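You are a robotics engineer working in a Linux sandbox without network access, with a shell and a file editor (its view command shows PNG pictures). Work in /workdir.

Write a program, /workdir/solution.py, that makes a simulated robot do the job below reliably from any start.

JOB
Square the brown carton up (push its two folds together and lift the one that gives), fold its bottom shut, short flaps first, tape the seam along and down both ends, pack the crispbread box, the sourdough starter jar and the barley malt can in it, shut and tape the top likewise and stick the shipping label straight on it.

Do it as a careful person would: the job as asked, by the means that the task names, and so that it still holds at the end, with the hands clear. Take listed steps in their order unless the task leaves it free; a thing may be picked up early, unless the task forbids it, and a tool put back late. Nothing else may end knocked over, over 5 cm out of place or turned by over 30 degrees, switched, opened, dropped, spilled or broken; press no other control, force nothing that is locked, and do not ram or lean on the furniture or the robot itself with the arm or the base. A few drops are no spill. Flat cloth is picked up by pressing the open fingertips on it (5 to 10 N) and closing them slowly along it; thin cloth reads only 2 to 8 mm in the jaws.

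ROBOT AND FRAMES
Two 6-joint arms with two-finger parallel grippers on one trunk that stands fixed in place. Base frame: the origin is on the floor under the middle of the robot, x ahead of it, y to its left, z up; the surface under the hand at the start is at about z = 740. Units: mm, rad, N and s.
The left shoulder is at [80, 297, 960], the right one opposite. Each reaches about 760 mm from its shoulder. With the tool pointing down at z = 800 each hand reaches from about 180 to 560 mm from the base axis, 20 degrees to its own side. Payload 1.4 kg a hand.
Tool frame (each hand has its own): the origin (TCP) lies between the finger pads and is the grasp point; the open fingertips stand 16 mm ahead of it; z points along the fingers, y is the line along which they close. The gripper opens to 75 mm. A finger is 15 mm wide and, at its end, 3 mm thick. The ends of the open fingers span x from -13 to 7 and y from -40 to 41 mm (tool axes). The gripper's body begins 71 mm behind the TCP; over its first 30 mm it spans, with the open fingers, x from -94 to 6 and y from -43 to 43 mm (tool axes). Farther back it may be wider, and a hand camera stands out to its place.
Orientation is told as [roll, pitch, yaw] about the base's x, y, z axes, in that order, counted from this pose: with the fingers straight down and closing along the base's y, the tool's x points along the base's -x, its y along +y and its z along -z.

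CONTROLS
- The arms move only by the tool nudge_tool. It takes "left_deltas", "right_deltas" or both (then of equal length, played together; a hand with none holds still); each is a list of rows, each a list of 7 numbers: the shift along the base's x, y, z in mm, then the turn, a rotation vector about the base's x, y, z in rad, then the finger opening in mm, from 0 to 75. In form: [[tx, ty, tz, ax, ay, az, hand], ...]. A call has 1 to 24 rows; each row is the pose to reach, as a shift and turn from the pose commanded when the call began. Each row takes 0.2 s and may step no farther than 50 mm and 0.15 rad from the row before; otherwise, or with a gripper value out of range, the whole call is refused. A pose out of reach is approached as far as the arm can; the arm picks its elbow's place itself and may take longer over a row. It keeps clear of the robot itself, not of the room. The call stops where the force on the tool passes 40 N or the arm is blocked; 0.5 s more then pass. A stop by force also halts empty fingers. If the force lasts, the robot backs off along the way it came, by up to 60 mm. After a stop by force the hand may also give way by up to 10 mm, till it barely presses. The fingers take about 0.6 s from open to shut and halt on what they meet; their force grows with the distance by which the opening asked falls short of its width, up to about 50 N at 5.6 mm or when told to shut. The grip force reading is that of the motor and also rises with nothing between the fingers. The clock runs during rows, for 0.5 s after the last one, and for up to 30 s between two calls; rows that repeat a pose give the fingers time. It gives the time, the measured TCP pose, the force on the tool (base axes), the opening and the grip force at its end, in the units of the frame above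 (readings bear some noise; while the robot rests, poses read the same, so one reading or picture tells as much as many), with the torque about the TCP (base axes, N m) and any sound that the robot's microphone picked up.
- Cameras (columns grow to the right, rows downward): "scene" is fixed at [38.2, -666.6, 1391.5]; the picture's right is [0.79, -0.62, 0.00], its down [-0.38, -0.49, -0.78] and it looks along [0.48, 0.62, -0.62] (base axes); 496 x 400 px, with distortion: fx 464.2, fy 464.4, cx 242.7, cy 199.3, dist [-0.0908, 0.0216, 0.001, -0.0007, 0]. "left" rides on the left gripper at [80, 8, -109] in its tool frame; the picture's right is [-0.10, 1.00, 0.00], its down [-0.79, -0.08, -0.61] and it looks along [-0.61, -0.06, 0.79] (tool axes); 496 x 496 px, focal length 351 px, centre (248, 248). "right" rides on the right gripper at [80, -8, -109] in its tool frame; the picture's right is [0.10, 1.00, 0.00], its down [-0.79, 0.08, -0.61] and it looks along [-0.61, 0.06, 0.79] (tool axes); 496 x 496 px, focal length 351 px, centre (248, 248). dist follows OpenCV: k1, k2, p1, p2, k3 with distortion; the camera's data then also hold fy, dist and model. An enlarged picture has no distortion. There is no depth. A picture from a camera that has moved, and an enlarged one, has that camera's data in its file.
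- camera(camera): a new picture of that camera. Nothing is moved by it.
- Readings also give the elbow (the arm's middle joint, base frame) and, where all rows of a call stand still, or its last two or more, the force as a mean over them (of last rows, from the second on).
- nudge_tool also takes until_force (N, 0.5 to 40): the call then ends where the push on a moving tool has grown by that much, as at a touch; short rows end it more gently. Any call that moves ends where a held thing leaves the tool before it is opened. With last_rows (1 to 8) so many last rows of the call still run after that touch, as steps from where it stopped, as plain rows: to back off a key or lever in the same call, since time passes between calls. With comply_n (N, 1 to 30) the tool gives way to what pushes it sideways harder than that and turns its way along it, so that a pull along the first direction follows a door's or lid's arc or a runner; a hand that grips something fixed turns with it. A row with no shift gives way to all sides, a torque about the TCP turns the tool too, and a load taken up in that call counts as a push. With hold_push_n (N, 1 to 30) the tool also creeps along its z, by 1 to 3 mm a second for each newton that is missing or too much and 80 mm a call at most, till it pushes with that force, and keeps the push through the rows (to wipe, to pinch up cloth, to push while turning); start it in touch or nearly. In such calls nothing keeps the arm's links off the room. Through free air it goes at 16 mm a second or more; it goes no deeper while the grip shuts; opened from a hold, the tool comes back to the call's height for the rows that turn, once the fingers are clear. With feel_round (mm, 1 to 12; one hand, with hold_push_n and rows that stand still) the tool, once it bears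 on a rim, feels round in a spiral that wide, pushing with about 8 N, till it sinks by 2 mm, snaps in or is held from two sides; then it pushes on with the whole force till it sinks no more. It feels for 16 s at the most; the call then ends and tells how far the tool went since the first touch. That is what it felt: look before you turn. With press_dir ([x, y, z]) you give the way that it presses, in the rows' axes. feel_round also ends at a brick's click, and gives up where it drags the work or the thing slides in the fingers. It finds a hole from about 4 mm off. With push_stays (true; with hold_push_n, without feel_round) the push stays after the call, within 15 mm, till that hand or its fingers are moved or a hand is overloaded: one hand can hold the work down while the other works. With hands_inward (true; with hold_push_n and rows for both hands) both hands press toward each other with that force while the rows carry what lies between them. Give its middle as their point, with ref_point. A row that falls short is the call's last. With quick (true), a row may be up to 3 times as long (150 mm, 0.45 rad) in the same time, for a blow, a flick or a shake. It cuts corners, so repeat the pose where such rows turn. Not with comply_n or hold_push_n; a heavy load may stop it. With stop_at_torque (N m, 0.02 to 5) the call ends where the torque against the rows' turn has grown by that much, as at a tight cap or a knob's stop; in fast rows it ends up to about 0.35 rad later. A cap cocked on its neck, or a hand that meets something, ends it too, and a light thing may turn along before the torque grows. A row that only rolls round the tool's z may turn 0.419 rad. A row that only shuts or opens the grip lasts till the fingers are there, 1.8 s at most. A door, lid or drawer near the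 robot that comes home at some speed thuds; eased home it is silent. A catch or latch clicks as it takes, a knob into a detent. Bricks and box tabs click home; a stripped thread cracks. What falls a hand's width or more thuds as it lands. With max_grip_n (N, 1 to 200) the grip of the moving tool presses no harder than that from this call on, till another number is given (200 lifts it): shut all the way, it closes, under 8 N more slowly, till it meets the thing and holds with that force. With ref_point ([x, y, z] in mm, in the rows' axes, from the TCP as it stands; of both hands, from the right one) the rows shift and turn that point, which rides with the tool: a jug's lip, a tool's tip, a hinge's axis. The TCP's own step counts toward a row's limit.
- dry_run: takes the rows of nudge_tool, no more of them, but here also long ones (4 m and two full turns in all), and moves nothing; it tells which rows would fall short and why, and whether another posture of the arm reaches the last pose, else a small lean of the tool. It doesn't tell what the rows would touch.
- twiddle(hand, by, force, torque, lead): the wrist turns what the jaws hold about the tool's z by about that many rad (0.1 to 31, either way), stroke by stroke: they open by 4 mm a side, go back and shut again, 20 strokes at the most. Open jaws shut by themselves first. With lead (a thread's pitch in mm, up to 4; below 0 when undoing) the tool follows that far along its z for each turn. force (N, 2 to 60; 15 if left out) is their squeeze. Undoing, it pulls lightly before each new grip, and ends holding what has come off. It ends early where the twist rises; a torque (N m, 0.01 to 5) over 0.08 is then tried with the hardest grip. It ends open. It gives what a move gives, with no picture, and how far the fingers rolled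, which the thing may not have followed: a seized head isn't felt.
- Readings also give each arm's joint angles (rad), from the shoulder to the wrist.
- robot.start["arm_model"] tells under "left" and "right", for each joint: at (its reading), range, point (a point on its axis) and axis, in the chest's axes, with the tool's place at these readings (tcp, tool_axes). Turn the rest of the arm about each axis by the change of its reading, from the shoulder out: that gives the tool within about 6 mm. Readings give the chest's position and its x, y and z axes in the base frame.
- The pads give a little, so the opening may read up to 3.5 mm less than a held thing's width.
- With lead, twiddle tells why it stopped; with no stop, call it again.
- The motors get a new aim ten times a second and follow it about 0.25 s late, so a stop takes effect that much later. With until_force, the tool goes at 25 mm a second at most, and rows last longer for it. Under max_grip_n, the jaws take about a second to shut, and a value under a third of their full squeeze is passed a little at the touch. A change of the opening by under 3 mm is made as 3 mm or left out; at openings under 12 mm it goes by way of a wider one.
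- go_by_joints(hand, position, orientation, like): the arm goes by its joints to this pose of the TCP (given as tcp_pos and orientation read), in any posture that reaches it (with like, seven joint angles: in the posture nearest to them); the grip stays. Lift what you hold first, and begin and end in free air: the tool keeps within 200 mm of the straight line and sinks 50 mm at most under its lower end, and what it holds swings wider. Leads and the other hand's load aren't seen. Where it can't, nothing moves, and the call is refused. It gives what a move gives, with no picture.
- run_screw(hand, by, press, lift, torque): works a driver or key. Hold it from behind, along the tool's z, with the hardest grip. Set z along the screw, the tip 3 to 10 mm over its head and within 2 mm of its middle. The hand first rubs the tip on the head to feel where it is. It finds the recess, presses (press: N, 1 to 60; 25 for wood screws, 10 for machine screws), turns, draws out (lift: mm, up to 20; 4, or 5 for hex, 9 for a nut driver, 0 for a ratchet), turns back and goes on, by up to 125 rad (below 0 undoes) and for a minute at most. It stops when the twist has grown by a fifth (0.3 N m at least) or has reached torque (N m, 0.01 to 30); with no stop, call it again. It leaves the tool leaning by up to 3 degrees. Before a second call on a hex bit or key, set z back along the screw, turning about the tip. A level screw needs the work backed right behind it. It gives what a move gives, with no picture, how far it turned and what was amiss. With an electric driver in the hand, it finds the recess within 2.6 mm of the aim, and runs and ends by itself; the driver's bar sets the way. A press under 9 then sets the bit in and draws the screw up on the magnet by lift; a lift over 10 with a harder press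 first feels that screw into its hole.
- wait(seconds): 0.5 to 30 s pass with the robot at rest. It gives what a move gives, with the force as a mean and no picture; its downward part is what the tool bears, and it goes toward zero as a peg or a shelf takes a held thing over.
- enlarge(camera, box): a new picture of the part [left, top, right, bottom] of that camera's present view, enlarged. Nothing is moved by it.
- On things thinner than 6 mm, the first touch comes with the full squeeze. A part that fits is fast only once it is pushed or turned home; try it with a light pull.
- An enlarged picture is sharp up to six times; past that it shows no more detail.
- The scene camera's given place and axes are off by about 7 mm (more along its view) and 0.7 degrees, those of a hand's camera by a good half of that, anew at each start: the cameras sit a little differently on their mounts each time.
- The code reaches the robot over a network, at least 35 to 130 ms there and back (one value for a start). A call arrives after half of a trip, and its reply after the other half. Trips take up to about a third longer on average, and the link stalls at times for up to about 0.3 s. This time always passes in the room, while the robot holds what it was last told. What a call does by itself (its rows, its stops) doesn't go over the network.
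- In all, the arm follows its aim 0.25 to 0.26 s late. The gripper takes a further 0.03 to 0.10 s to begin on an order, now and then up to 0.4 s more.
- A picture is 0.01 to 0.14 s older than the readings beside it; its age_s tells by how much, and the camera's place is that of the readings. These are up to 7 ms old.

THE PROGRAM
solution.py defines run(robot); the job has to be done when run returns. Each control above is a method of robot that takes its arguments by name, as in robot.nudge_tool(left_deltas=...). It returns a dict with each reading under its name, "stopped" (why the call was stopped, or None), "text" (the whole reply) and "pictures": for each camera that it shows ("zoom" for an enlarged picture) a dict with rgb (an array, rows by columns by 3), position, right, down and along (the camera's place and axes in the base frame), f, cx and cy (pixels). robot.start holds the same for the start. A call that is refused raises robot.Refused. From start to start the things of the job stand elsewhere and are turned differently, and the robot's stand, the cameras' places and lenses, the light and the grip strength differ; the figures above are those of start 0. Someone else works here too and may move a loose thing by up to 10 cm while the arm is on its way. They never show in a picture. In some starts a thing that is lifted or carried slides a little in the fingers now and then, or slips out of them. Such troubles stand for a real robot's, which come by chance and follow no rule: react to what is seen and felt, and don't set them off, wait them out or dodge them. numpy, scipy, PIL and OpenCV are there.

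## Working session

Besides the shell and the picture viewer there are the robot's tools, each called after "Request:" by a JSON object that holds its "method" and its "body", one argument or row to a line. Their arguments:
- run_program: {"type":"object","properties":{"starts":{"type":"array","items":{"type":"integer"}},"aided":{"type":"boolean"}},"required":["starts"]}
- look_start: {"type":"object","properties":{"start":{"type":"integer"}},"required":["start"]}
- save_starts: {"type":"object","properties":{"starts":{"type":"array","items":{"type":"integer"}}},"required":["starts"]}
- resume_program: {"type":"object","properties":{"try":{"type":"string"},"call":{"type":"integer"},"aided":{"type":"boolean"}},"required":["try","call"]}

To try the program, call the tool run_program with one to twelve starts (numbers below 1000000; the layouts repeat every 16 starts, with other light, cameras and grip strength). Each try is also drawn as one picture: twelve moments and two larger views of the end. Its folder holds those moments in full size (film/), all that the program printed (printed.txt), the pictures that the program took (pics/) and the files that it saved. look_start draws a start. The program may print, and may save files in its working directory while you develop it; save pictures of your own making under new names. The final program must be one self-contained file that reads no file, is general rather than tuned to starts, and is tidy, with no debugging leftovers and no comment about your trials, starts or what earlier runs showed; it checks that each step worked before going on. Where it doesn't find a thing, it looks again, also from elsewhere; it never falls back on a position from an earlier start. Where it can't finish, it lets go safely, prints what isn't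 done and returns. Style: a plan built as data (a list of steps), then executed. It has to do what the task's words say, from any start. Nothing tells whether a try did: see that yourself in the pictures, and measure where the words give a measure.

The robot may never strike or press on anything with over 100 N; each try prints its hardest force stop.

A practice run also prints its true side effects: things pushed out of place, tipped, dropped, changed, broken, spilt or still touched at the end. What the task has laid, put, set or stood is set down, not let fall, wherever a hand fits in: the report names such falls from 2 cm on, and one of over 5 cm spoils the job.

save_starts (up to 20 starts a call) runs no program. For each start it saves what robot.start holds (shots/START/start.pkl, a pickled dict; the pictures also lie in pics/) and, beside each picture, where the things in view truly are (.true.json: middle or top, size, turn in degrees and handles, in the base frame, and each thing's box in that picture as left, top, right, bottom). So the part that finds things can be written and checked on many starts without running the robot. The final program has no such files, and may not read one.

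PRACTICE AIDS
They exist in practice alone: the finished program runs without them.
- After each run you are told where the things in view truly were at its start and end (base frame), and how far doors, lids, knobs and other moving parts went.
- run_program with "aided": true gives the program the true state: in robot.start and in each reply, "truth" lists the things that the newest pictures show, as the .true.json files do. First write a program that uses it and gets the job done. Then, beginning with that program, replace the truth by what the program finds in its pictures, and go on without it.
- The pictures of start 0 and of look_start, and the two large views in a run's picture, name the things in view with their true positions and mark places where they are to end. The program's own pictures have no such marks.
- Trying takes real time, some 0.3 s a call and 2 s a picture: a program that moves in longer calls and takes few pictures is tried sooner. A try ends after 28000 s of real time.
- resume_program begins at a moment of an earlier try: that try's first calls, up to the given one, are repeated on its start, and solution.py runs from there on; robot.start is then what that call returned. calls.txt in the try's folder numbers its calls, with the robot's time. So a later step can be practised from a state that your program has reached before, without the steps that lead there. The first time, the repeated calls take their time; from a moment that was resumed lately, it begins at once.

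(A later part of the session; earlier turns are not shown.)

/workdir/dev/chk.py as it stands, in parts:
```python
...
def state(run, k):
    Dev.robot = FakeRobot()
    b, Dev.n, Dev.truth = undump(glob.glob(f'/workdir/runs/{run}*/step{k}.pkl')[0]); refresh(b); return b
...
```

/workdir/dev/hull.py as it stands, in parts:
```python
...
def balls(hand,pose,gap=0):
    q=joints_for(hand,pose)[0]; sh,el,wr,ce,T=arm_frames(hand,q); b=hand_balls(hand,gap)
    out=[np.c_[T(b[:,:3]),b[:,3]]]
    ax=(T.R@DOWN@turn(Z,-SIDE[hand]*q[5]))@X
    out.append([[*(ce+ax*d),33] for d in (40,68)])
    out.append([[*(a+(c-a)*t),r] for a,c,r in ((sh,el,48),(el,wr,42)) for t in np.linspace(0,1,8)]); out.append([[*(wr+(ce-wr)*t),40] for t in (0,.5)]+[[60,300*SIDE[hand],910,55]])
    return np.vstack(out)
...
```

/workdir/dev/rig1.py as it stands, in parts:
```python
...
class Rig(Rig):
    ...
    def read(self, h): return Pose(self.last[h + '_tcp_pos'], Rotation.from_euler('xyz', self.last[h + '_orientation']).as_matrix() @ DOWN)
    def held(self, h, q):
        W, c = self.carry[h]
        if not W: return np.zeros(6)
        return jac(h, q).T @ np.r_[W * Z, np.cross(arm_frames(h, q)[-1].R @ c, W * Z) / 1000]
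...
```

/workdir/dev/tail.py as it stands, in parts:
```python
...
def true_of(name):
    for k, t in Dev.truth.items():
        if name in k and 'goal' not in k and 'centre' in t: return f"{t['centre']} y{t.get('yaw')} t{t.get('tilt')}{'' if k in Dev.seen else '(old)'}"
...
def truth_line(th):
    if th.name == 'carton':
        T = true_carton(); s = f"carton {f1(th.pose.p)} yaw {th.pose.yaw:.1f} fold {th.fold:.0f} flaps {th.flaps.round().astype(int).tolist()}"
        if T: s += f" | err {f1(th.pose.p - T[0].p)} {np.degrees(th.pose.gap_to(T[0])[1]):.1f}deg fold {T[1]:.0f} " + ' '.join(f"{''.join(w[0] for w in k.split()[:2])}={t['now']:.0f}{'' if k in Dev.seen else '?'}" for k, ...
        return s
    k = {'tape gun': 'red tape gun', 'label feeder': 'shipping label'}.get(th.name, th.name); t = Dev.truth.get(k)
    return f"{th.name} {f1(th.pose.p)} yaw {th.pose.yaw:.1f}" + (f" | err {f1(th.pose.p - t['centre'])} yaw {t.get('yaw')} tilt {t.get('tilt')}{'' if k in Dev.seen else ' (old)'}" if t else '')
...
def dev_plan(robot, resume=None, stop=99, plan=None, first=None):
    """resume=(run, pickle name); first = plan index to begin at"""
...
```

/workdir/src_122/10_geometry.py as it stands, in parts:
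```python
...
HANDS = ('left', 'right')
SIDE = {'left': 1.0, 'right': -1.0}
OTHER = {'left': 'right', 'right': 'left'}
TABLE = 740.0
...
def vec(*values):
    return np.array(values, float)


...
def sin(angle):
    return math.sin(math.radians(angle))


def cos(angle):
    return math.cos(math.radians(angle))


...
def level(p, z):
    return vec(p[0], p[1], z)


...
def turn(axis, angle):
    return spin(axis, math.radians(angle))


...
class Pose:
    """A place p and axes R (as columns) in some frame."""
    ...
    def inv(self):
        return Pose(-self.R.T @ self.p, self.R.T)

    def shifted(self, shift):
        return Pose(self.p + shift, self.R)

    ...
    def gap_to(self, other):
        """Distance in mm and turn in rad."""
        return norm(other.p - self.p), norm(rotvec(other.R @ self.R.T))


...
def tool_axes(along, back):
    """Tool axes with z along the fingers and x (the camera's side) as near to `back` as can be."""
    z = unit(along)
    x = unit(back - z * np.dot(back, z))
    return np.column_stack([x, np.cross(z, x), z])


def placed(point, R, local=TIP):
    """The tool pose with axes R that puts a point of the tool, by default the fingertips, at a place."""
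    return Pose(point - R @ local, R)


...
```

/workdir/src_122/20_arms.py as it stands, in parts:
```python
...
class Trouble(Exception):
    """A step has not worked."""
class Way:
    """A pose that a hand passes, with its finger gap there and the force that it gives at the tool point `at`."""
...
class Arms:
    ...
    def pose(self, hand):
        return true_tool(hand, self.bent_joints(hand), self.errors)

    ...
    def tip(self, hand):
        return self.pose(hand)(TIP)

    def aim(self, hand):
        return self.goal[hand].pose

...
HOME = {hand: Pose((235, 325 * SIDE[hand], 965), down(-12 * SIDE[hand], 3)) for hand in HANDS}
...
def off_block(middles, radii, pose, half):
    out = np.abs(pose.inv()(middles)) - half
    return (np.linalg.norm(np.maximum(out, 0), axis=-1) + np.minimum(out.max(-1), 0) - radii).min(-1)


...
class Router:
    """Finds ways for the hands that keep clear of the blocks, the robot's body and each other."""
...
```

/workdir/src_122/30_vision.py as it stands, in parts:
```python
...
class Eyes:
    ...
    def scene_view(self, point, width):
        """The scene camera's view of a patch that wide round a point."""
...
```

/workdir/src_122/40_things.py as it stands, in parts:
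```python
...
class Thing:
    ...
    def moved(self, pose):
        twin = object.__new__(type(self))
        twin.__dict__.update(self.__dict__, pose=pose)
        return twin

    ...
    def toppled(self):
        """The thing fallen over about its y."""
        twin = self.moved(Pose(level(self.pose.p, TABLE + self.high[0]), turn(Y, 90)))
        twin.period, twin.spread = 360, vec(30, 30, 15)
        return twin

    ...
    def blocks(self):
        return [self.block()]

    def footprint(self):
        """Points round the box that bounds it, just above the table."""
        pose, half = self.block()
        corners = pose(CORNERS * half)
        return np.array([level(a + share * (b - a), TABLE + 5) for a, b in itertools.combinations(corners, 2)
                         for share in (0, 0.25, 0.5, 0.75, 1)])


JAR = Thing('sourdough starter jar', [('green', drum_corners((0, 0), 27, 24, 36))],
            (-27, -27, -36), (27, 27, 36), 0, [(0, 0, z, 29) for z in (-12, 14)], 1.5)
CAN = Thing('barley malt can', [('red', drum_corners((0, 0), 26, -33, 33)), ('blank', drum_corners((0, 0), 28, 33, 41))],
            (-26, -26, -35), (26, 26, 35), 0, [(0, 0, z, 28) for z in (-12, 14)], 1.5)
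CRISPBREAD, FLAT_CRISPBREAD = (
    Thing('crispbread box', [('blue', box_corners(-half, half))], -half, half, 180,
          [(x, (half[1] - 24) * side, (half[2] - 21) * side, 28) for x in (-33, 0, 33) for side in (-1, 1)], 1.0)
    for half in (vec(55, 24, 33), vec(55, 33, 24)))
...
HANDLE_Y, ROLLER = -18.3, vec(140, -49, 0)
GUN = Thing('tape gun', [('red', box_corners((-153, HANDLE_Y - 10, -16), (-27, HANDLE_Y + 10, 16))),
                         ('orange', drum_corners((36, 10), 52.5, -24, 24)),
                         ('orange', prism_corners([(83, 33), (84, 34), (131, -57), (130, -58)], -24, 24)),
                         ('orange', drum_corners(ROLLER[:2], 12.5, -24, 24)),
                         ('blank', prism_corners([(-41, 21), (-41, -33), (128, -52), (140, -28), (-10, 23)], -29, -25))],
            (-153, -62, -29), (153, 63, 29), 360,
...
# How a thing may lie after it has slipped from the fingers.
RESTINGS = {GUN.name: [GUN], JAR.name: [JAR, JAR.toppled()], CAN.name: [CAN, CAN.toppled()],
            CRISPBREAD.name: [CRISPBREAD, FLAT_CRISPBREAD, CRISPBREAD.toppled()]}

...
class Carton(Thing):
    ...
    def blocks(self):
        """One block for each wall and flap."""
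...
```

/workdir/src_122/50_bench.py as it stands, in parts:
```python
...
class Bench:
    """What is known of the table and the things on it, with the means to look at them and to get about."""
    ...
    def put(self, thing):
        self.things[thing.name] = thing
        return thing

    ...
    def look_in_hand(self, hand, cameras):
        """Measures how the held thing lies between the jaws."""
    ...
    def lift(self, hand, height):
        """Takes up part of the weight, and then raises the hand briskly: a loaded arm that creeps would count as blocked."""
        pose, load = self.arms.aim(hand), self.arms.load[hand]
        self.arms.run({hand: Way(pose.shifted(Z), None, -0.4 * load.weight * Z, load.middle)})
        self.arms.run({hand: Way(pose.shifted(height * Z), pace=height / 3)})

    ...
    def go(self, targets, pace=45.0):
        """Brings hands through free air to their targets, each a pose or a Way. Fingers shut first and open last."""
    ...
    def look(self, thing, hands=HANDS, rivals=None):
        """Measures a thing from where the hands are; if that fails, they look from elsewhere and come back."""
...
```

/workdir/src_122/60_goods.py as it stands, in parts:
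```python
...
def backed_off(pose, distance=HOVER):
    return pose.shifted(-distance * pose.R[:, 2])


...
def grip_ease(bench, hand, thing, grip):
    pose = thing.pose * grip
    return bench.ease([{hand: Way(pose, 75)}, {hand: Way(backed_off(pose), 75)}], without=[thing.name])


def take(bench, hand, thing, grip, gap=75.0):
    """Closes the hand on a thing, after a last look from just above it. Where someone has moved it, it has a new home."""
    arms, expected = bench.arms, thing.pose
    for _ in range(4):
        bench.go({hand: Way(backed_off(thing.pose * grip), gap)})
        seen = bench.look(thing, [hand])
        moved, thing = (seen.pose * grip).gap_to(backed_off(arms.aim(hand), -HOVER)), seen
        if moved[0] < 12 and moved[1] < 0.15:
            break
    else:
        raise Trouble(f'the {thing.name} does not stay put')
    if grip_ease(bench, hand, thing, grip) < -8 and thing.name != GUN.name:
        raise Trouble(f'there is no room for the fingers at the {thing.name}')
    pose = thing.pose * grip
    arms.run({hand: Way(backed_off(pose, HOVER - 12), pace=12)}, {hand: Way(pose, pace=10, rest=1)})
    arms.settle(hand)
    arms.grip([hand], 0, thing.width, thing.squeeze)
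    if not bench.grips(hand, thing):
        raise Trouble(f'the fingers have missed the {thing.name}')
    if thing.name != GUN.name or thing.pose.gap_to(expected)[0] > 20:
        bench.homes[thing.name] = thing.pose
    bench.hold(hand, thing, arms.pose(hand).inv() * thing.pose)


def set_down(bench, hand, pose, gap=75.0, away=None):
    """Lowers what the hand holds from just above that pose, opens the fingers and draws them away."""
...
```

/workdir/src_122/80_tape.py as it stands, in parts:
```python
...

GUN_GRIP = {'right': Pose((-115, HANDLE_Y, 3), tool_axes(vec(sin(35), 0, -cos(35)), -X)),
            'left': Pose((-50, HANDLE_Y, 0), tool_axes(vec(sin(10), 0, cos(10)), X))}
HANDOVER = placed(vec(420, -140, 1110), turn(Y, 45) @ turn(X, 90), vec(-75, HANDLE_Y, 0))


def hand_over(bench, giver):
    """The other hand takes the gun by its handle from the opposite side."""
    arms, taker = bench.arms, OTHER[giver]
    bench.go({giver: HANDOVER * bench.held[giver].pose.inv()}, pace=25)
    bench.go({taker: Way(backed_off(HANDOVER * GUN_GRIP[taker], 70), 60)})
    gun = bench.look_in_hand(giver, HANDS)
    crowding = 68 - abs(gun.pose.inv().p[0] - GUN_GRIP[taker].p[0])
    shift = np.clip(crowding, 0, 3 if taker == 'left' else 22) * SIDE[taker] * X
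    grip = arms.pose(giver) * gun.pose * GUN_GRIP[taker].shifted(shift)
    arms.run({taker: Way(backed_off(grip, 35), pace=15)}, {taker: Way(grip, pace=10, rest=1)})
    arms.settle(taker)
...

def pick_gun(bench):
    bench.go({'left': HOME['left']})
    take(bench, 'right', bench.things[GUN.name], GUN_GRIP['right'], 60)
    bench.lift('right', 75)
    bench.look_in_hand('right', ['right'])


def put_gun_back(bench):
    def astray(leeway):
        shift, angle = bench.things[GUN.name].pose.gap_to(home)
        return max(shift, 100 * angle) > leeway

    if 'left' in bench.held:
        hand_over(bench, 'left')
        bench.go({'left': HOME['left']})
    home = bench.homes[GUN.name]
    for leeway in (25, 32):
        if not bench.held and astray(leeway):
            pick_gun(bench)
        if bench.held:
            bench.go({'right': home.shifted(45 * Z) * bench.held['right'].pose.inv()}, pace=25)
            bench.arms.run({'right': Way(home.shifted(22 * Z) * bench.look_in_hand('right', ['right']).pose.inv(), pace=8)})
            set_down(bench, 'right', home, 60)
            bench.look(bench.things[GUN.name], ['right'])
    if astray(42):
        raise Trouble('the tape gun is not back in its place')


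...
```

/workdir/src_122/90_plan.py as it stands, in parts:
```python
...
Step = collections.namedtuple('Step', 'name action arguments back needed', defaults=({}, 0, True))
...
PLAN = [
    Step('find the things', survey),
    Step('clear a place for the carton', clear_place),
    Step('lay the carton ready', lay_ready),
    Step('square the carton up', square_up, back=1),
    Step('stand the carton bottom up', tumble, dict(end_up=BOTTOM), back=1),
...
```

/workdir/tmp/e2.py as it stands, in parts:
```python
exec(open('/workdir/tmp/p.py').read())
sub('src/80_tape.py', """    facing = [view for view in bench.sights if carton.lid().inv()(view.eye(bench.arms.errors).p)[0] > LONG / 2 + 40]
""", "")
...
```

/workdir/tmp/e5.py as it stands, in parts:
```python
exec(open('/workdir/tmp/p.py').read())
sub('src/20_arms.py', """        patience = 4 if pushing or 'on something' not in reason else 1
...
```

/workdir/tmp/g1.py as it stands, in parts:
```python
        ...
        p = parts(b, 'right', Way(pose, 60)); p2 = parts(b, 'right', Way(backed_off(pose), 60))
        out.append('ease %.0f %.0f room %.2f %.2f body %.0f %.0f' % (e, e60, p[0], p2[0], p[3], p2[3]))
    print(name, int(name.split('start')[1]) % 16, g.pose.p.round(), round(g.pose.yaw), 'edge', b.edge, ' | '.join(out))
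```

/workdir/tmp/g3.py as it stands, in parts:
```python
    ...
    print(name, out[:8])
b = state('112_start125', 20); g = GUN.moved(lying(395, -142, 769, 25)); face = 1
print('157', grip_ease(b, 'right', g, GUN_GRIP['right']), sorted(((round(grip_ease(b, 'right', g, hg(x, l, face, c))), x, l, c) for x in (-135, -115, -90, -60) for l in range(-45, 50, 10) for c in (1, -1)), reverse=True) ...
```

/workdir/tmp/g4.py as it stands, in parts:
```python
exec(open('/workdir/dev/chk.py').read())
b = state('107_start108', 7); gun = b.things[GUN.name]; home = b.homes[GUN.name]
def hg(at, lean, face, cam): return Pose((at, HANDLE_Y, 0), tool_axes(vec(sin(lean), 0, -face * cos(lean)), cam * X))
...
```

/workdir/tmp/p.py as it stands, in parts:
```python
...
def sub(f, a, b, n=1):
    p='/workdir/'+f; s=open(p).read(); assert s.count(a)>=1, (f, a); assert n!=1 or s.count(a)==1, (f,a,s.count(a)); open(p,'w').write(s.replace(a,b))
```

```bash
cd /workdir; cat > tmp/e1.py <<'EOF'
exec(open('tmp/p.py').read())
f = 'src/80_tape.py'
sub(f, '''GUN_GRIP = {'right': Pose((-115, HANDLE_Y, 3), tool_axes(vec(sin(35), 0, -cos(35)), -X)),
            'left': Pose((-50, HANDLE_Y, 0), tool_axes(vec(sin(10), 0, cos(10)), X))}
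HANDOVER = placed(vec(420, -140, 1110), turn(Y, 45) @ turn(X, 90), vec(-75, HANDLE_Y, 0))


def hand_over(bench, giver):
    """The other hand takes the gun by its handle from the opposite side."""
    arms, taker = bench.arms, OTHER[giver]
    bench.go({giver: HANDOVER * bench.held[giver].pose.inv()}, pace=25)
    bench.go({taker: Way(backed_off(HANDOVER * GUN_GRIP[taker], 70), 60)})
    gun = bench.look_in_hand(giver, HANDS)
    crowding = 68 - abs(gun.pose.inv().p[0] - GUN_GRIP[taker].p[0])
    shift = np.clip(crowding, 0, 3 if taker == 'left' else 22) * SIDE[taker] * X
    grip = arms.pose(giver) * gun.pose * GUN_GRIP[taker].shifted(shift)
''', '''def handle_grip(at, lean, face, camera):
    """A tool pose in the gun's axes: from its upper face (1) or its lower one, with the camera toward its nose (1) or its tail."""
    return Pose((at, HANDLE_Y, 3 * (face > 0)), tool_axes(vec(sin(lean), 0, -face * cos(lean)), camera * X))


GUN_GRIP = {'right': handle_grip(-115, 35, 1, -1), 'left': handle_grip(-50, 10, -1, 1)}
HANDOVER = placed(vec(420, -140, 1110), turn(Y, 45) @ turn(X, 90), vec(-75, HANDLE_Y, 0))
# An overturned gun passes between hands that both come from its lower face.
TURNING_GRIP = {'right': handle_grip(-130, 45, -1, 1), 'left': handle_grip(-58, -18, -1, 1)}
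TURNOVER = placed(vec(460, -50, 1090), turn(Z, 95) @ turn(Y, 20) @ turn(X, 112), vec(-90, HANDLE_Y, 0))


def hand_over(bench, giver, place=HANDOVER, grips=GUN_GRIP):
    """The other hand takes the gun by its handle."""
    arms, taker = bench.arms, OTHER[giver]
    bench.go({giver: place * bench.held[giver].pose.inv()}, pace=25)
    bench.go({taker: Way(backed_off(place * grips[taker], 70), 60)})
    gun = bench.look_in_hand(giver, HANDS)
    crowding = 68 - abs(gun.pose.inv().p[0] - grips[taker].p[0])
    shift = np.clip(crowding, 0, 3 if taker == 'left' else 22) * SIDE[taker] * X
    grip = arms.pose(giver) * gun.pose * grips[taker].shifted(shift)
''')
sub(f, '''def pick_gun(bench):
    bench.go({'left': HOME['left']})
    take(bench, 'right', bench.things[GUN.name], GUN_GRIP['right'], 60)
    bench.lift('right', 75)
    bench.look_in_hand('right', ['right'])
''', '''def pass_to_right(bench):
    """Gets the held gun into the right hand, the right way up."""
    if 'right' in bench.held and bench.held['right'].pose.R[2, 2] > 0:
        hand_over(bench, 'right', TURNOVER, TURNING_GRIP)
    if 'left' in bench.held:
        hand_over(bench, 'left')
        bench.go({'left': HOME['left']})


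def raise_gun(bench, grip):
    take(bench, 'right', bench.things[GUN.name], grip, 60)
    bench.lift('right', 75)
    bench.look_in_hand('right', ['right'])


def lay_gun(bench, pose):
    bench.go({'right': pose.shifted(45 * Z) * bench.held['right'].pose.inv()}, pace=25)
    bench.arms.run({'right': Way(pose.shifted(22 * Z) * bench.look_in_hand('right', ['right']).pose.inv(), pace=8)})
    set_down(bench, 'right', pose, 60)
    bench.look(bench.things[GUN.name], ['right'])


def shift_gun(bench, wanted):
    """Takes the gun by whatever grip on its handle has room, and lays it where the wanted grip has room too."""
    gun, home, room = bench.things[GUN.name], bench.homes[GUN.name], bench.blocks([GUN.name])

    def ease(thing, grip):
        return min(20.0, grip_ease(bench, 'right', thing, grip))

    def fitness(goal):
        return min(ease(goal, wanted), *[off_block(goal.footprint(), 0, *part) + 5 for part in room])

    grips = [handle_grip(at, lean, np.sign(gun.pose.R[2, 2]), camera)
             for lean in (15, 0, 30, -15, -30) for at in (-75, -100, -125) for camera in (-1, 1)]
    goals = [gun.moved(Pose(level(home.p + (x, y, 0), gun.pose.p[2]), turn(Z, yaw - gun.pose.yaw) @ gun.pose.R))
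             for x in (0, -60, -120) for y in (0, 50, -40) for yaw in (0, 30, -30, 60, -60)]
    grips, goals = {grip: ease(gun, grip) for grip in grips}, {goal: fitness(goal) for goal in goals}
    merits = {(grip, goal): min(grips[grip], goals[goal], ease(goal, grip))
              for grip in sorted(grips, key=grips.get, reverse=True)[:10] for goal in goals}
    grip, goal = max(merits, key=merits.get)
    if merits[grip, goal] > ease(gun, wanted) + 8:
        raise_gun(bench, grip)
        lay_gun(bench, goal.pose)


def pick_gun(bench):
    """The right hand picks the gun up, however it lies."""
    bench.go({'left': HOME['left']})
    grip = (GUN_GRIP if bench.things[GUN.name].upright else TURNING_GRIP)['right']
    if grip_ease(bench, 'right', bench.things[GUN.name], grip) < -5:
        shift_gun(bench, grip)
    raise_gun(bench, grip)
    pass_to_right(bench)
''')
sub(f, '''    if 'left' in bench.held:
        hand_over(bench, 'left')
        bench.go({'left': HOME['left']})
    home = bench.homes[GUN.name]
''', '''    pass_to_right(bench)
    home = bench.homes[GUN.name]
''')
sub(f, '''            bench.go({'right': home.shifted(45 * Z) * bench.held['right'].pose.inv()}, pace=25)
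            bench.arms.run({'right': Way(home.shifted(22 * Z) * bench.look_in_hand('right', ['right']).pose.inv(), pace=8)})
            set_down(bench, 'right', home, 60)
            bench.look(bench.things[GUN.name], ['right'])
''', '''            lay_gun(bench, home)
''')
f = 'src/60_goods.py'
sub(f, '''    if grip_ease(bench, hand, thing, grip) < -8 and thing.name != GUN.name:''', '''    if grip_ease(bench, hand, thing, grip) < (-20 if thing.name == GUN.name else -8):''')
sub(f, '''    if thing.name != GUN.name or thing.pose.gap_to(expected)[0] > 20:
''', '''    if thing.name != GUN.name or thing.pose.gap_to(expected)[0] > 20 and expected.gap_to(bench.homes[GUN.name])[0] < 45:
''')
sub('src/40_things.py', '''RESTINGS = {GUN.name: [GUN], JAR.name: [JAR, JAR.toppled()], CAN.name: [CAN, CAN.toppled()],
            CRISPBREAD''', '''RESTINGS = {GUN.name: [GUN, GUN.moved(Pose((0, 0, TABLE + 24), turn(X, 180)))],
            JAR.name: [JAR, JAR.toppled()], CAN.name: [CAN, CAN.toppled()],
            CRISPBREAD''')
EOF
python3 tmp/e1.py; sed -n 1,6p src/80_tape.py; cat > tmp/g5.py <<'EOF'
exec(open('/workdir/dev/chk.py').read())
import time
rng = np.random.default_rng(1)
log = []
def raise_gun(bench, grip): log.append(grip)
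def lay_gun(bench, pose): log.append(pose); bench.put(bench.things[GUN.name].moved(pose))
tally = collections.Counter()
for run, k in (('107_start108', 10), ('112_start125', 20), ('121_start122', 10), ('121_start120', 20)):
    b = state(run, k); home = b.homes[GUN.name]
    for i in range(14):
        while True:
            g = RESTINGS[GUN.name][i % 2]; g = g.moved(Pose((rng.uniform(b.edge + 60, 720), rng.uniform(-420, -120), g.pose.p[2]), turn(Z, rng.normal(0, 55)) @ g.pose.R))
            if min(off_block(g.footprint(), 0, *p) for p in b.blocks([GUN.name])) > -8: break
        b.put(g); grip = (GUN_GRIP if g.upright else TURNING_GRIP)['right']; e = grip_ease(b, 'right', g, grip); log.clear(); t = time.time(); s = ''
        if e < -5:
            shift_gun(b, grip)
            if log: s = 'grip %s lean %.0f ease %.0f -> %s yaw %.0f ease %.0f, then %.0f' % (log[0].p[0], np.degrees(np.arcsin(log[0].R[0, 2])), grip_ease(b, 'right', g, log[0]), log[1].p.round(), log[1].yaw, grip_ease(b, 'right', b.things[GUN.name], log[0]), grip_ease(b, 'right', b.things[GUN.name], grip))
            else: s = 'NONE'
        print(run, 'up' if g.upright else 'over', g.pose.p.round()[:2], round(g.pose.yaw), 'ease %.0f' % e, s, '%.1fs' % (time.time() - t))
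EOF
python3 tmp/g5.py
```

```text
# ---------------------------------------------------------------- the tape gun

def handle_grip(at, lean, face, camera):
    """A tool pose in the gun's axes: from its upper face (1) or its lower one, with the camera toward its nose (1) or its tail."""
107_start108 up [ 326. -194.] 30 ease -61 grip -75.0 lean -15 ease -3 -> [ 532. -350.  769.] yaw 0 ease 13, then 9 1.2s
107_start108 over [ 449. -183.] -27 ease -9 grip -75.0 lean -15 ease 6 -> [ 472. -300.  764.] yaw -30 ease 17, then 10 1.1s
107_start108 up [ 499. -380.] -16 ease 2  0.0s
107_start108 over [ 397. -341.] 0 ease -374 grip -75.0 lean 0 ease -3 -> [ 592. -390.  764.] yaw -60 ease 4, then 6 1.2s
107_start108 up [ 429. -274.] 55 ease 16  0.0s
107_start108 over [ 427. -372.] 12 ease -60 grip -75.0 lean -15 ease 17 -> [ 472. -300.  764.] yaw -30 ease 17, then 10 1.3s
107_start108 up [ 362. -233.] -21 ease -63 grip -125.0 lean 0 ease 5 -> [ 592. -350.  769.] yaw -0 ease 25, then 16 1.5s
107_start108 over [ 420. -168.] -5 ease -49 grip -125.0 lean 15 ease 5 -> [ 472. -300.  764.] yaw -30 ease 18, then 10 1.4s
107_start108 up [ 393. -179.] -28 ease -29 grip -75.0 lean 15 ease 22 -> [ 592. -350.  769.] yaw -30 ease 26, then 29 1.1s
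107_start108 over [ 348. -163.] 50 ease -59 grip -75.0 lean 15 ease 18 -> [ 472. -300.  764.] yaw -30 ease 18, then 10 1.2s
107_start108 up [ 318. -226.] -54 ease -65 grip -75.0 lean 0 ease 21 -> [ 592. -350.  769.] yaw -30 ease 25, then 29 1.1s
107_start108 over [ 653. -335.] -26 ease -81 grip -100.0 lean 30 ease 20 -> [ 472. -300.  764.] yaw -30 ease 20, then 10 1.2s
107_start108 up [ 574. -178.] -91 ease -122 grip -75.0 lean -15 ease 25 -> [ 472. -350.  769.] yaw -60 ease 25, then 22 1.0s
107_start108 over [ 376. -275.] -16 ease -78 grip -100.0 lean 15 ease -5 -> [ 592. -390.  764.] yaw -60 ease 18, then 6 1.2s
112_start125 up [ 457. -243.] 14 ease 14  0.0s
112_start125 over [ 294. -172.] -35 ease -91 grip -100.0 lean -30 ease 17 -> [ 476. -250.  764.] yaw -30 ease 16, then 18 0.9s
112_start125 up [ 436. -325.] 26 ease -7 grip -75.0 lean 15 ease 26 -> [ 476. -300.  769.] yaw -30 ease 26, then 29 1.1s
112_start125 over [ 346. -301.] -5 ease -27 grip -100.0 lean -30 ease 17 -> [ 476. -250.  764.] yaw -30 ease 16, then 18 1.2s
112_start125 up [ 384. -294.] -124 ease -96 grip -75.0 lean 15 ease 25 -> [ 476. -300.  769.] yaw -60 ease 25, then 29 1.0s
112_start125 over [ 553. -306.] -78 ease -45 grip -75.0 lean 30 ease 20 -> [ 476. -250.  764.] yaw -30 ease 20, then 18 1.1s
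112_start125 up [ 376. -343.] -38 ease -29 grip -75.0 lean 15 ease 26 -> [ 476. -300.  769.] yaw -30 ease 26, then 29 1.2s
112_start125 over [ 382. -191.] 47 ease -30 grip -75.0 lean 30 ease 20 -> [ 476. -250.  764.] yaw -30 ease 20, then 18 1.3s
112_start125 up [ 324. -307.] -39 ease -65 grip -75.0 lean -15 ease 25 -> [ 476. -300.  769.] yaw -30 ease 25, then 29 1.1s
112_start125 over [ 469. -310.] -55 ease -34 grip -75.0 lean 30 ease 20 -> [ 476. -250.  764.] yaw -30 ease 20, then 18 1.2s
112_start125 up [ 357. -335.] -46 ease -29 grip -75.0 lean 15 ease 26 -> [ 476. -300.  769.] yaw -30 ease 26, then 29 1.2s
112_start125 over [ 407. -247.] 29 ease -13 grip -75.0 lean 30 ease 20 -> [ 476. -250.  764.] yaw -30 ease 20, then 18 1.2s
112_start125 up [ 362. -380.] -3 ease -63 grip -75.0 lean 0 ease 25 -> [ 476. -300.  769.] yaw -30 ease 25, then 29 1.2s
112_start125 over [ 622. -331.] -13 ease -125 grip -75.0 lean 30 ease 20 -> [ 476. -250.  764.] yaw -30 ease 20, then 18 1.3s
121_start122 up [ 537. -331.] -58 ease 9  0.0s
121_start122 over [ 453. -200.] -50 ease -21 NONE 1.1s
121_start122 up [ 534. -128.] 0 ease -4  0.0s
121_start122 over [ 627. -264.] -35 ease -61 grip -75.0 lean 30 ease 20 -> [ 657. -325.  764.] yaw -60 ease -6, then -12 1.2s
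121_start122 up [ 536. -138.] 37 ease 3  0.0s
121_start122 over [ 711. -334.] -65 ease -76 NONE 1.1s
121_start122 up [ 550. -357.] 27 ease -31 grip -75.0 lean 15 ease 5 -> [ 657. -325.  769.] yaw -60 ease 3, then 29 1.1s
121_start122 over [ 420. -329.] 158 ease -257 grip -125.0 lean 0 ease 6 -> [ 657. -325.  764.] yaw -60 ease -14, then -12 0.9s
121_start122 up [ 423. -286.] 53 ease -48 grip -100.0 lean 0 ease 11 -> [ 657. -325.  769.] yaw -60 ease 16, then 29 1.2s
121_start122 over [ 586. -304.] 30 ease -45 grip -125.0 lean 30 ease -4 -> [ 657. -325.  764.] yaw -60 ease 11, then -12 1.3s
121_start122 up [ 600. -162.] 111 ease -171 grip -125.0 lean -30 ease -45 -> [ 597. -275.  769.] yaw -60 ease -44, then -10 1.0s
121_start122 over [ 599. -334.] -37 ease -25 grip -125.0 lean 30 ease 6 -> [ 657. -325.  764.] yaw -60 ease 11, then -12 1.3s
121_start122 up [ 705. -374.] 3 ease 17  0.0s
121_start122 over [ 459. -205.] -18 ease -16 NONE 1.2s
121_start120 up [ 353. -240.] 5 ease -19 grip -75.0 lean 0 ease 24 -> [ 539. -245.  769.] yaw -30 ease 25, then 29 1.2s
121_start120 over [ 324. -172.] 34 ease -36 grip -125.0 lean -30 ease 21 -> [ 539. -245.  764.] yaw -30 ease -21, then -22 1.1s
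121_start120 up [ 353. -131.] 2 ease -65 grip -75.0 lean 0 ease 22 -> [ 539. -245.  769.] yaw -30 ease 25, then 29 1.0s
121_start120 over [ 452. -158.] -30 ease -7 NONE 0.9s
121_start120 up [ 348. -142.] -135 ease -151 grip -75.0 lean -15 ease -13 -> [ 539. -205.  769.] yaw -60 ease 26, then -7 0.8s
121_start120 over [ 352. -230.] -98 ease -73 grip -75.0 lean -15 ease 17 -> [ 539. -245.  764.] yaw -30 ease 12, then -22 0.8s
121_start120 up [ 328. -178.] -25 ease -65 grip -75.0 lean -15 ease 25 -> [ 539. -245.  769.] yaw -30 ease 25, then 29 0.9s
121_start120 over [ 457. -193.] 43 ease -77 grip -75.0 lean 30 ease 20 -> [ 539. -245.  764.] yaw -30 ease 20, then -22 1.0s
121_start120 up [ 477. -136.] -17 ease -3  0.0s
121_start120 over [ 428. -146.] 4 ease -94 grip -125.0 lean 0 ease 11 -> [ 539. -245.  764.] yaw -30 ease 17, then -22 1.1s
121_start120 up [ 467. -233.] 46 ease -71 grip -75.0 lean -15 ease 22 -> [ 539. -245.  769.] yaw -30 ease 25, then 29 0.9s
121_start120 over [ 330. -170.] -19 ease -88 grip -100.0 lean -15 ease 17 -> [ 539. -245.  764.] yaw -30 ease 17, then -22 0.9s
121_start120 up [ 460. -137.] 28 ease 29  0.0s
121_start120 over [ 471. -236.] 0 ease -100 grip -75.0 lean 30 ease 20 -> [ 539. -245.  764.] yaw -30 ease 20, then -22 1.0s
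```

```bash
cd /workdir; cat > tmp/e2.py <<'EOF'
exec(open('tmp/p.py').read())
f = 'src/80_tape.py'
sub(f, '''    gun, home, room = bench.things[GUN.name], bench.homes[GUN.name], bench.blocks([GUN.name])

    def ease(thing, grip):
        return min(20.0, grip_ease(bench, 'right', thing, grip))

    def fitness(goal):
        return min(ease(goal, wanted), *[off_block(goal.footprint(), 0, *part) + 5 for part in room])

    grips = [handle_grip(at, lean, np.sign(gun.pose.R[2, 2]), camera)
             for lean in (15, 0, 30, -15, -30) for at in (-75, -100, -125) for camera in (-1, 1)]
    goals = [gun.moved(Pose(level(home.p + (x, y, 0), gun.pose.p[2]), turn(Z, yaw - gun.pose.yaw) @ gun.pose.R))
             for x in (0, -60, -120) for y in (0, 50, -40) for yaw in (0, 30, -30, 60, -60)]
    grips, goals = {grip: ease(gun, grip) for grip in grips}, {goal: fitness(goal) for goal in goals}
    merits = {(grip, goal): min(grips[grip], goals[goal], ease(goal, grip))
              for grip in sorted(grips, key=grips.get, reverse=True)[:10] for goal in goals}
    grip, goal = max(merits, key=merits.get)
    if merits[grip, goal] > ease(gun, wanted) + 8:
''', '''    gun, room = bench.things[GUN.name], bench.blocks([GUN.name])

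    def ease(thing, grip):
        return min(20.0, grip_ease(bench, 'right', thing, grip))

    def fitness(goal):
        rim = goal.footprint()
        return min(ease(goal, wanted), *[off_block(rim, 0, *part) + 5 for part in room])

    def best(choices, merit, count):
        return sorted(((merit(choice), choice) for choice in choices), key=lambda pair: -pair[0])[:count]

    grips = [handle_grip(at, lean, np.sign(gun.pose.R[2, 2]), camera)
             for lean in (15, 0, 30, -15, -30) for at in (-75, -100, -125) for camera in (-1, 1)]
    goals = [gun.moved(Pose((x, y, gun.pose.p[2]), turn(Z, yaw - gun.pose.yaw) @ gun.pose.R))
             for yaw in (0, -30, 30, -60, 60, -90, 90) for x in np.arange(bench.edge + 110, 680, 50)
             for y in np.arange(bench.ends[0] + 70, -150, 50)]
    pairs = itertools.product(best(grips, lambda grip: ease(gun, grip), 10), best(goals, fitness, 60))
    merit, grip, goal = max(((min(here, there, ease(goal, grip)), grip, goal) for (here, grip), (there, goal) in pairs),
                            key=lambda choice: choice[0])
    if merit > ease(gun, wanted) + 8:
''')
EOF
python3 tmp/e2.py; python3 tmp/g5.py | grep -v "  0.0s"
```

```text
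107_start108 up [ 326. -194.] 30 ease -61 grip -75.0 lean -15 ease -3 -> [ 515. -334.  769.] yaw -30 ease 25, then 27 1.9s
107_start108 over [ 449. -183.] -27 ease -9 grip -125.0 lean 30 ease 11 -> [ 615. -384.  764.] yaw -60 ease 17, then 12 2.0s
107_start108 over [ 397. -341.] 0 ease -374 grip -75.0 lean 0 ease -3 -> [ 365. -234.  764.] yaw -60 ease 17, then 17 1.9s
107_start108 over [ 427. -372.] 12 ease -60 grip -75.0 lean -15 ease 17 -> [ 365. -234.  764.] yaw -60 ease 17, then 17 2.0s
107_start108 up [ 362. -233.] -21 ease -63 grip -125.0 lean 0 ease 5 -> [ 615. -384.  769.] yaw -0 ease 25, then 27 2.1s
107_start108 over [ 420. -168.] -5 ease -49 grip -125.0 lean 15 ease 5 -> [ 465. -284.  764.] yaw -30 ease 18, then 15 1.9s
107_start108 up [ 393. -179.] -28 ease -29 grip -75.0 lean 15 ease 22 -> [ 615. -384.  769.] yaw -0 ease 26, then 27 1.9s
107_start108 over [ 348. -163.] 50 ease -59 grip -75.0 lean 0 ease 17 -> [ 365. -234.  764.] yaw -60 ease 17, then 17 1.7s
107_start108 up [ 318. -226.] -54 ease -65 grip -75.0 lean 0 ease 21 -> [ 515. -334.  769.] yaw -30 ease 25, then 27 2.0s
107_start108 over [ 653. -335.] -26 ease -81 grip -100.0 lean 30 ease 20 -> [ 465. -284.  764.] yaw -30 ease 20, then 15 2.0s
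107_start108 up [ 574. -178.] -91 ease -122 grip -75.0 lean -15 ease 25 -> [ 515. -334.  769.] yaw -30 ease 25, then 27 1.9s
107_start108 over [ 376. -275.] -16 ease -78 grip -100.0 lean 15 ease -5 -> [ 465. -284.  764.] yaw -30 ease 18, then 15 2.8s
112_start125 over [ 294. -172.] -35 ease -91 grip -100.0 lean -30 ease 17 -> [ 465. -262.  764.] yaw -30 ease 17, then 15 2.4s
112_start125 up [ 436. -325.] 26 ease -7 grip -75.0 lean 15 ease 26 -> [ 465. -312.  769.] yaw -30 ease 26, then 29 2.7s
112_start125 over [ 346. -301.] -5 ease -27 grip -100.0 lean -30 ease 17 -> [ 465. -262.  764.] yaw -30 ease 17, then 15 2.6s
112_start125 up [ 384. -294.] -124 ease -96 grip -75.0 lean 15 ease 25 -> [ 415. -262.  769.] yaw -60 ease 25, then 29 2.2s
112_start125 over [ 553. -306.] -78 ease -45 grip -75.0 lean 30 ease 20 -> [ 465. -262.  764.] yaw -30 ease 20, then 15 2.4s
112_start125 up [ 376. -343.] -38 ease -29 grip -75.0 lean 15 ease 26 -> [ 465. -312.  769.] yaw -30 ease 26, then 29 2.8s
112_start125 over [ 382. -191.] 47 ease -30 grip -75.0 lean 30 ease 20 -> [ 465. -262.  764.] yaw -30 ease 20, then 15 2.6s
112_start125 up [ 324. -307.] -39 ease -65 grip -75.0 lean -15 ease 25 -> [ 465. -312.  769.] yaw -30 ease 25, then 29 2.5s
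112_start125 over [ 469. -310.] -55 ease -34 grip -75.0 lean 30 ease 20 -> [ 465. -262.  764.] yaw -30 ease 20, then 15 1.7s
112_start125 up [ 357. -335.] -46 ease -29 grip -75.0 lean 15 ease 26 -> [ 465. -312.  769.] yaw -30 ease 26, then 29 4.4s
112_start125 over [ 407. -247.] 29 ease -13 grip -75.0 lean 30 ease 20 -> [ 465. -262.  764.] yaw -30 ease 20, then 15 3.1s
112_start125 up [ 362. -380.] -3 ease -63 grip -75.0 lean 0 ease 25 -> [ 465. -312.  769.] yaw -30 ease 25, then 29 2.0s
112_start125 over [ 622. -331.] -13 ease -125 grip -75.0 lean 30 ease 20 -> [ 465. -262.  764.] yaw -30 ease 20, then 15 1.9s
121_start122 over [ 453. -200.] -50 ease -21 grip -75.0 lean -30 ease 17 -> [ 465. -226.  764.] yaw -30 ease 11, then 15 1.5s
121_start122 over [ 627. -264.] -35 ease -61 grip -75.0 lean 30 ease 20 -> [ 465. -276.  764.] yaw -30 ease 20, then 15 1.6s
121_start122 over [ 711. -334.] -65 ease -76 NONE 3.0s
121_start122 up [ 550. -357.] 27 ease -31 grip -75.0 lean 15 ease 5 -> [ 515. -176.  769.] yaw -0 ease 26, then 29 4.5s
121_start122 over [ 420. -329.] 158 ease -257 grip -100.0 lean 0 ease -12 -> [ 465. -226.  764.] yaw -30 ease -10, then 15 2.4s
121_start122 up [ 423. -286.] 53 ease -48 grip -100.0 lean 0 ease 11 -> [ 615. -326.  769.] yaw -60 ease 19, then 17 3.5s
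121_start122 over [ 586. -304.] 30 ease -45 grip -125.0 lean 15 ease -4 -> [ 465. -276.  764.] yaw -30 ease 18, then 15 3.6s
121_start122 up [ 600. -162.] 111 ease -171 grip -125.0 lean -30 ease -45 -> [ 515. -176.  769.] yaw 0 ease -14, then 29 3.4s
121_start122 over [ 599. -334.] -37 ease -25 grip -125.0 lean 30 ease 6 -> [ 465. -276.  764.] yaw -30 ease 20, then 15 2.5s
121_start122 over [ 459. -205.] -18 ease -16 grip -100.0 lean -30 ease 17 -> [ 465. -226.  764.] yaw -30 ease 17, then 15 1.6s
121_start120 up [ 353. -240.] 5 ease -19 grip -75.0 lean 0 ease 24 -> [ 465. -163.  769.] yaw 30 ease 25, then 29 1.4s
121_start120 over [ 324. -172.] 34 ease -36 grip -125.0 lean -30 ease 21 -> [ 465. -213.  764.] yaw -30 ease 10, then 14 1.4s
121_start120 up [ 353. -131.] 2 ease -65 grip -75.0 lean 0 ease 22 -> [ 465. -163.  769.] yaw 30 ease 25, then 29 1.3s
121_start120 over [ 452. -158.] -30 ease -7 NONE 1.1s
121_start120 up [ 348. -142.] -135 ease -151 grip -75.0 lean -15 ease -13 -> [ 415. -213.  769.] yaw -60 ease 9, then 4 1.0s
121_start120 over [ 352. -230.] -98 ease -73 grip -75.0 lean -30 ease 17 -> [ 465. -213.  764.] yaw -30 ease 10, then 14 1.1s
121_start120 up [ 328. -178.] -25 ease -65 grip -75.0 lean -15 ease 25 -> [ 465. -163.  769.] yaw 30 ease 25, then 29 1.6s
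121_start120 over [ 457. -193.] 43 ease -77 grip -75.0 lean 15 ease 18 -> [ 465. -213.  764.] yaw -30 ease 17, then 14 1.6s
121_start120 over [ 428. -146.] 4 ease -94 grip -125.0 lean 0 ease 11 -> [ 365. -213.  764.] yaw -60 ease 13, then 8 1.5s
121_start120 up [ 467. -233.] 46 ease -71 grip -75.0 lean -15 ease 22 -> [ 465. -163.  769.] yaw 30 ease 25, then 29 1.2s
121_start120 over [ 330. -170.] -19 ease -88 grip -75.0 lean -30 ease 17 -> [ 465. -213.  764.] yaw -30 ease 10, then 14 1.4s
121_start120 over [ 471. -236.] 0 ease -100 grip -75.0 lean 15 ease 18 -> [ 465. -213.  764.] yaw -30 ease 17, then 14 1.4s
```

```bash
cd /workdir; cat > tmp/e3.py <<'EOF'
exec(open('tmp/p.py').read())
f = 'src/80_tape.py'
sub(f, '''        rim = goal.footprint()
        return min(ease(goal, wanted), *[off_block(rim, 0, *part) + 5 for part in room])
''', '''        hovering = goal.pose(gun.balls[:, :3]) + 40 * Z
        return min(ease(goal, wanted), *[off_block(hovering, gun.balls[:, 3], *part) + 5 for part in room])
''')
EOF
python3 tmp/e3.py; python3 tmp/g5.py | grep -v "  0.0s" | awk 'NR%3==0'
cat > dev/exp.py <<'EOF'
TRIES = 4
def gun_truth(bench, tag):
    v = bench.eyes.scene_view(vec(480, -250, TABLE), 900); cv2.imwrite(f'snap{Dev.n:03d}_{tag}.jpg', (v.rgb - 4).clip(0, 255).astype(np.uint8)[:, :, ::-1])
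    print(f'[{Dev.n}] GUN', tag, true_of('tape gun'), 'home', f1(bench.homes[GUN.name].p), round(bench.homes[GUN.name].yaw))
def once(f):
    done = []
    def g(bench):
        if not done: done.append(1); f(bench)
    return g
def dropping(low, high):
    def drop(bench):
        arms = bench.arms; rng = np.random.default_rng(int(abs(bench.homes[GUN.name].p[0]) * 1000 + low * 100))
        pick_gun(bench); bench.go({'right': HANDOVER * bench.held['right'].pose.inv()}, pace=25)
        tool = bench.homes[GUN.name].shifted(45 * Z) * bench.held['right'].pose.inv()
        stages = Router(arms, bench.blocks()).stages({'right': tool}, 25); share = rng.uniform(low, high)
        arms.run(*stages[:int(share * len(stages))]); print('DROP at', round(share, 2), f1(arms.tip('right')))
        arms.run({'right': Way(arms.aim('right'), 50, rest=4)}); arms.grip(['right'], 0); gun_truth(bench, 'dropped')
        raise Trouble('dropped')
    return once(drop)
def flip(bench):
    pick_gun(bench); hand_over(bench, 'right', HANDOVER, TURNING_GRIP); hand_over(bench, 'left', TURNOVER, TURNING_GRIP); bench.go({'left': HOME['left']})
    over = RESTINGS[GUN.name][1]; grip = bench.held['right'].pose.inv(); room = bench.blocks([GUN.name])
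    goals = [over.moved(Pose((x, y, over.pose.p[2]), turn(Z, yaw) @ over.pose.R)) for yaw in (-30, -45, -60) for x in np.arange(bench.edge + 110, 680, 40) for y in np.arange(bench.ends[0] + 70, -150, 40)]
    goal = max(goals, key=lambda g: min(grip_ease(bench, 'right', g, grip) + 40 * 0, *[off_block(g.pose(g.balls[:, :3]) + 40 * Z, g.balls[:, 3], *p) for p in room]))
    lay_gun(bench, goal.pose); gun_truth(bench, 'flipped')
    bench.things.pop(GUN.name); bench.lost[GUN.name] = goal.pose.p
    raise Trouble('flipped')
_retrieve = Bench.retrieve
def retrieve(self, name):
    r = _retrieve(self, name); print('RETRIEVED', r and (truth_line(r), r.upright, round(r.match, 2))); return r
Bench.retrieve = retrieve
_raise, _lay, _hand = raise_gun, lay_gun, hand_over
def raise_gun(bench, grip):
    g = bench.things[GUN.name]; print('RAISE at', grip.p[0], 'lean %.0f cam %.0f ease %.0f' % (np.degrees(np.arcsin(grip.R[0, 2])), np.sign(grip.R[0, 0]), grip_ease(bench, 'right', g, grip)), f1(g.pose.p), round(g.pose.yaw), g.upright); _raise(bench, grip)
def lay_gun(bench, pose): print('LAY', f1(pose.p), round(pose.yaw)); _lay(bench, pose)
def hand_over(bench, giver, place=HANDOVER, grips=GUN_GRIP): print('HANDOVER', giver, place is TURNOVER); _hand(bench, giver, place, grips)
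BACK = [Step('back', put_gun_back), Step('truth', lambda b: gun_truth(b, 'back'))]
def run(robot):
    dev_plan(robot, plan=PLAN[:2] + [Step('flip', once(flip)), *BACK, Step('drop', dropping(0.4, 0.85)), *BACK, Step('drop', dropping(0.05, 0.5)), *BACK])
EOF
dev/build
```

```text
107_start108 over [ 397. -341.] 0 ease -374 grip -75.0 lean 0 ease -3 -> [ 465. -284.  764.] yaw -30 ease 17, then 15 1.5s
107_start108 over [ 420. -168.] -5 ease -49 grip -125.0 lean 15 ease 5 -> [ 465. -284.  764.] yaw -30 ease 18, then 15 1.5s
107_start108 up [ 318. -226.] -54 ease -65 grip -75.0 lean 0 ease 21 -> [ 465. -234.  769.] yaw -30 ease 25, then 29 1.6s
107_start108 over [ 376. -275.] -16 ease -78 grip -100.0 lean 15 ease -5 -> [ 465. -284.  764.] yaw -30 ease 18, then 15 2.1s
112_start125 over [ 346. -301.] -5 ease -27 grip -100.0 lean -30 ease 17 -> [ 365. -312.  764.] yaw -60 ease 17, then 18 1.9s
112_start125 up [ 376. -343.] -38 ease -29 grip -75.0 lean 15 ease 26 -> [ 515. -312.  769.] yaw 0 ease 26, then 29 1.6s
112_start125 over [ 469. -310.] -55 ease -34 grip -75.0 lean 30 ease 20 -> [ 365. -312.  764.] yaw -60 ease 20, then 18 1.7s
112_start125 up [ 362. -380.] -3 ease -63 grip -75.0 lean 0 ease 25 -> [ 515. -312.  769.] yaw -0 ease 25, then 29 2.0s
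121_start122 over [ 627. -264.] -35 ease -61 grip -75.0 lean 30 ease 20 -> [ 465. -226.  764.] yaw -30 ease 6, then 15 1.4s
121_start122 over [ 420. -329.] 158 ease -257 grip -100.0 lean 0 ease -12 -> [ 465. -226.  764.] yaw -30 ease -10, then 15 1.3s
121_start122 up [ 600. -162.] 111 ease -171 grip -125.0 lean -30 ease -45 -> [ 515. -176.  769.] yaw 0 ease -14, then 29 1.2s
121_start120 up [ 353. -240.] 5 ease -19 grip -75.0 lean 0 ease 24 -> [ 465. -213.  769.] yaw -30 ease 25, then 29 1.3s
121_start120 over [ 452. -158.] -30 ease -7 NONE 1.2s
121_start120 up [ 328. -178.] -25 ease -65 grip -75.0 lean -15 ease 25 -> [ 465. -213.  769.] yaw -30 ease 25, then 29 1.6s
121_start120 up [ 467. -233.] 46 ease -71 grip -75.0 lean -15 ease 22 -> [ 465. -213.  769.] yaw -30 ease 25, then 29 1.7s
2865 lines
```

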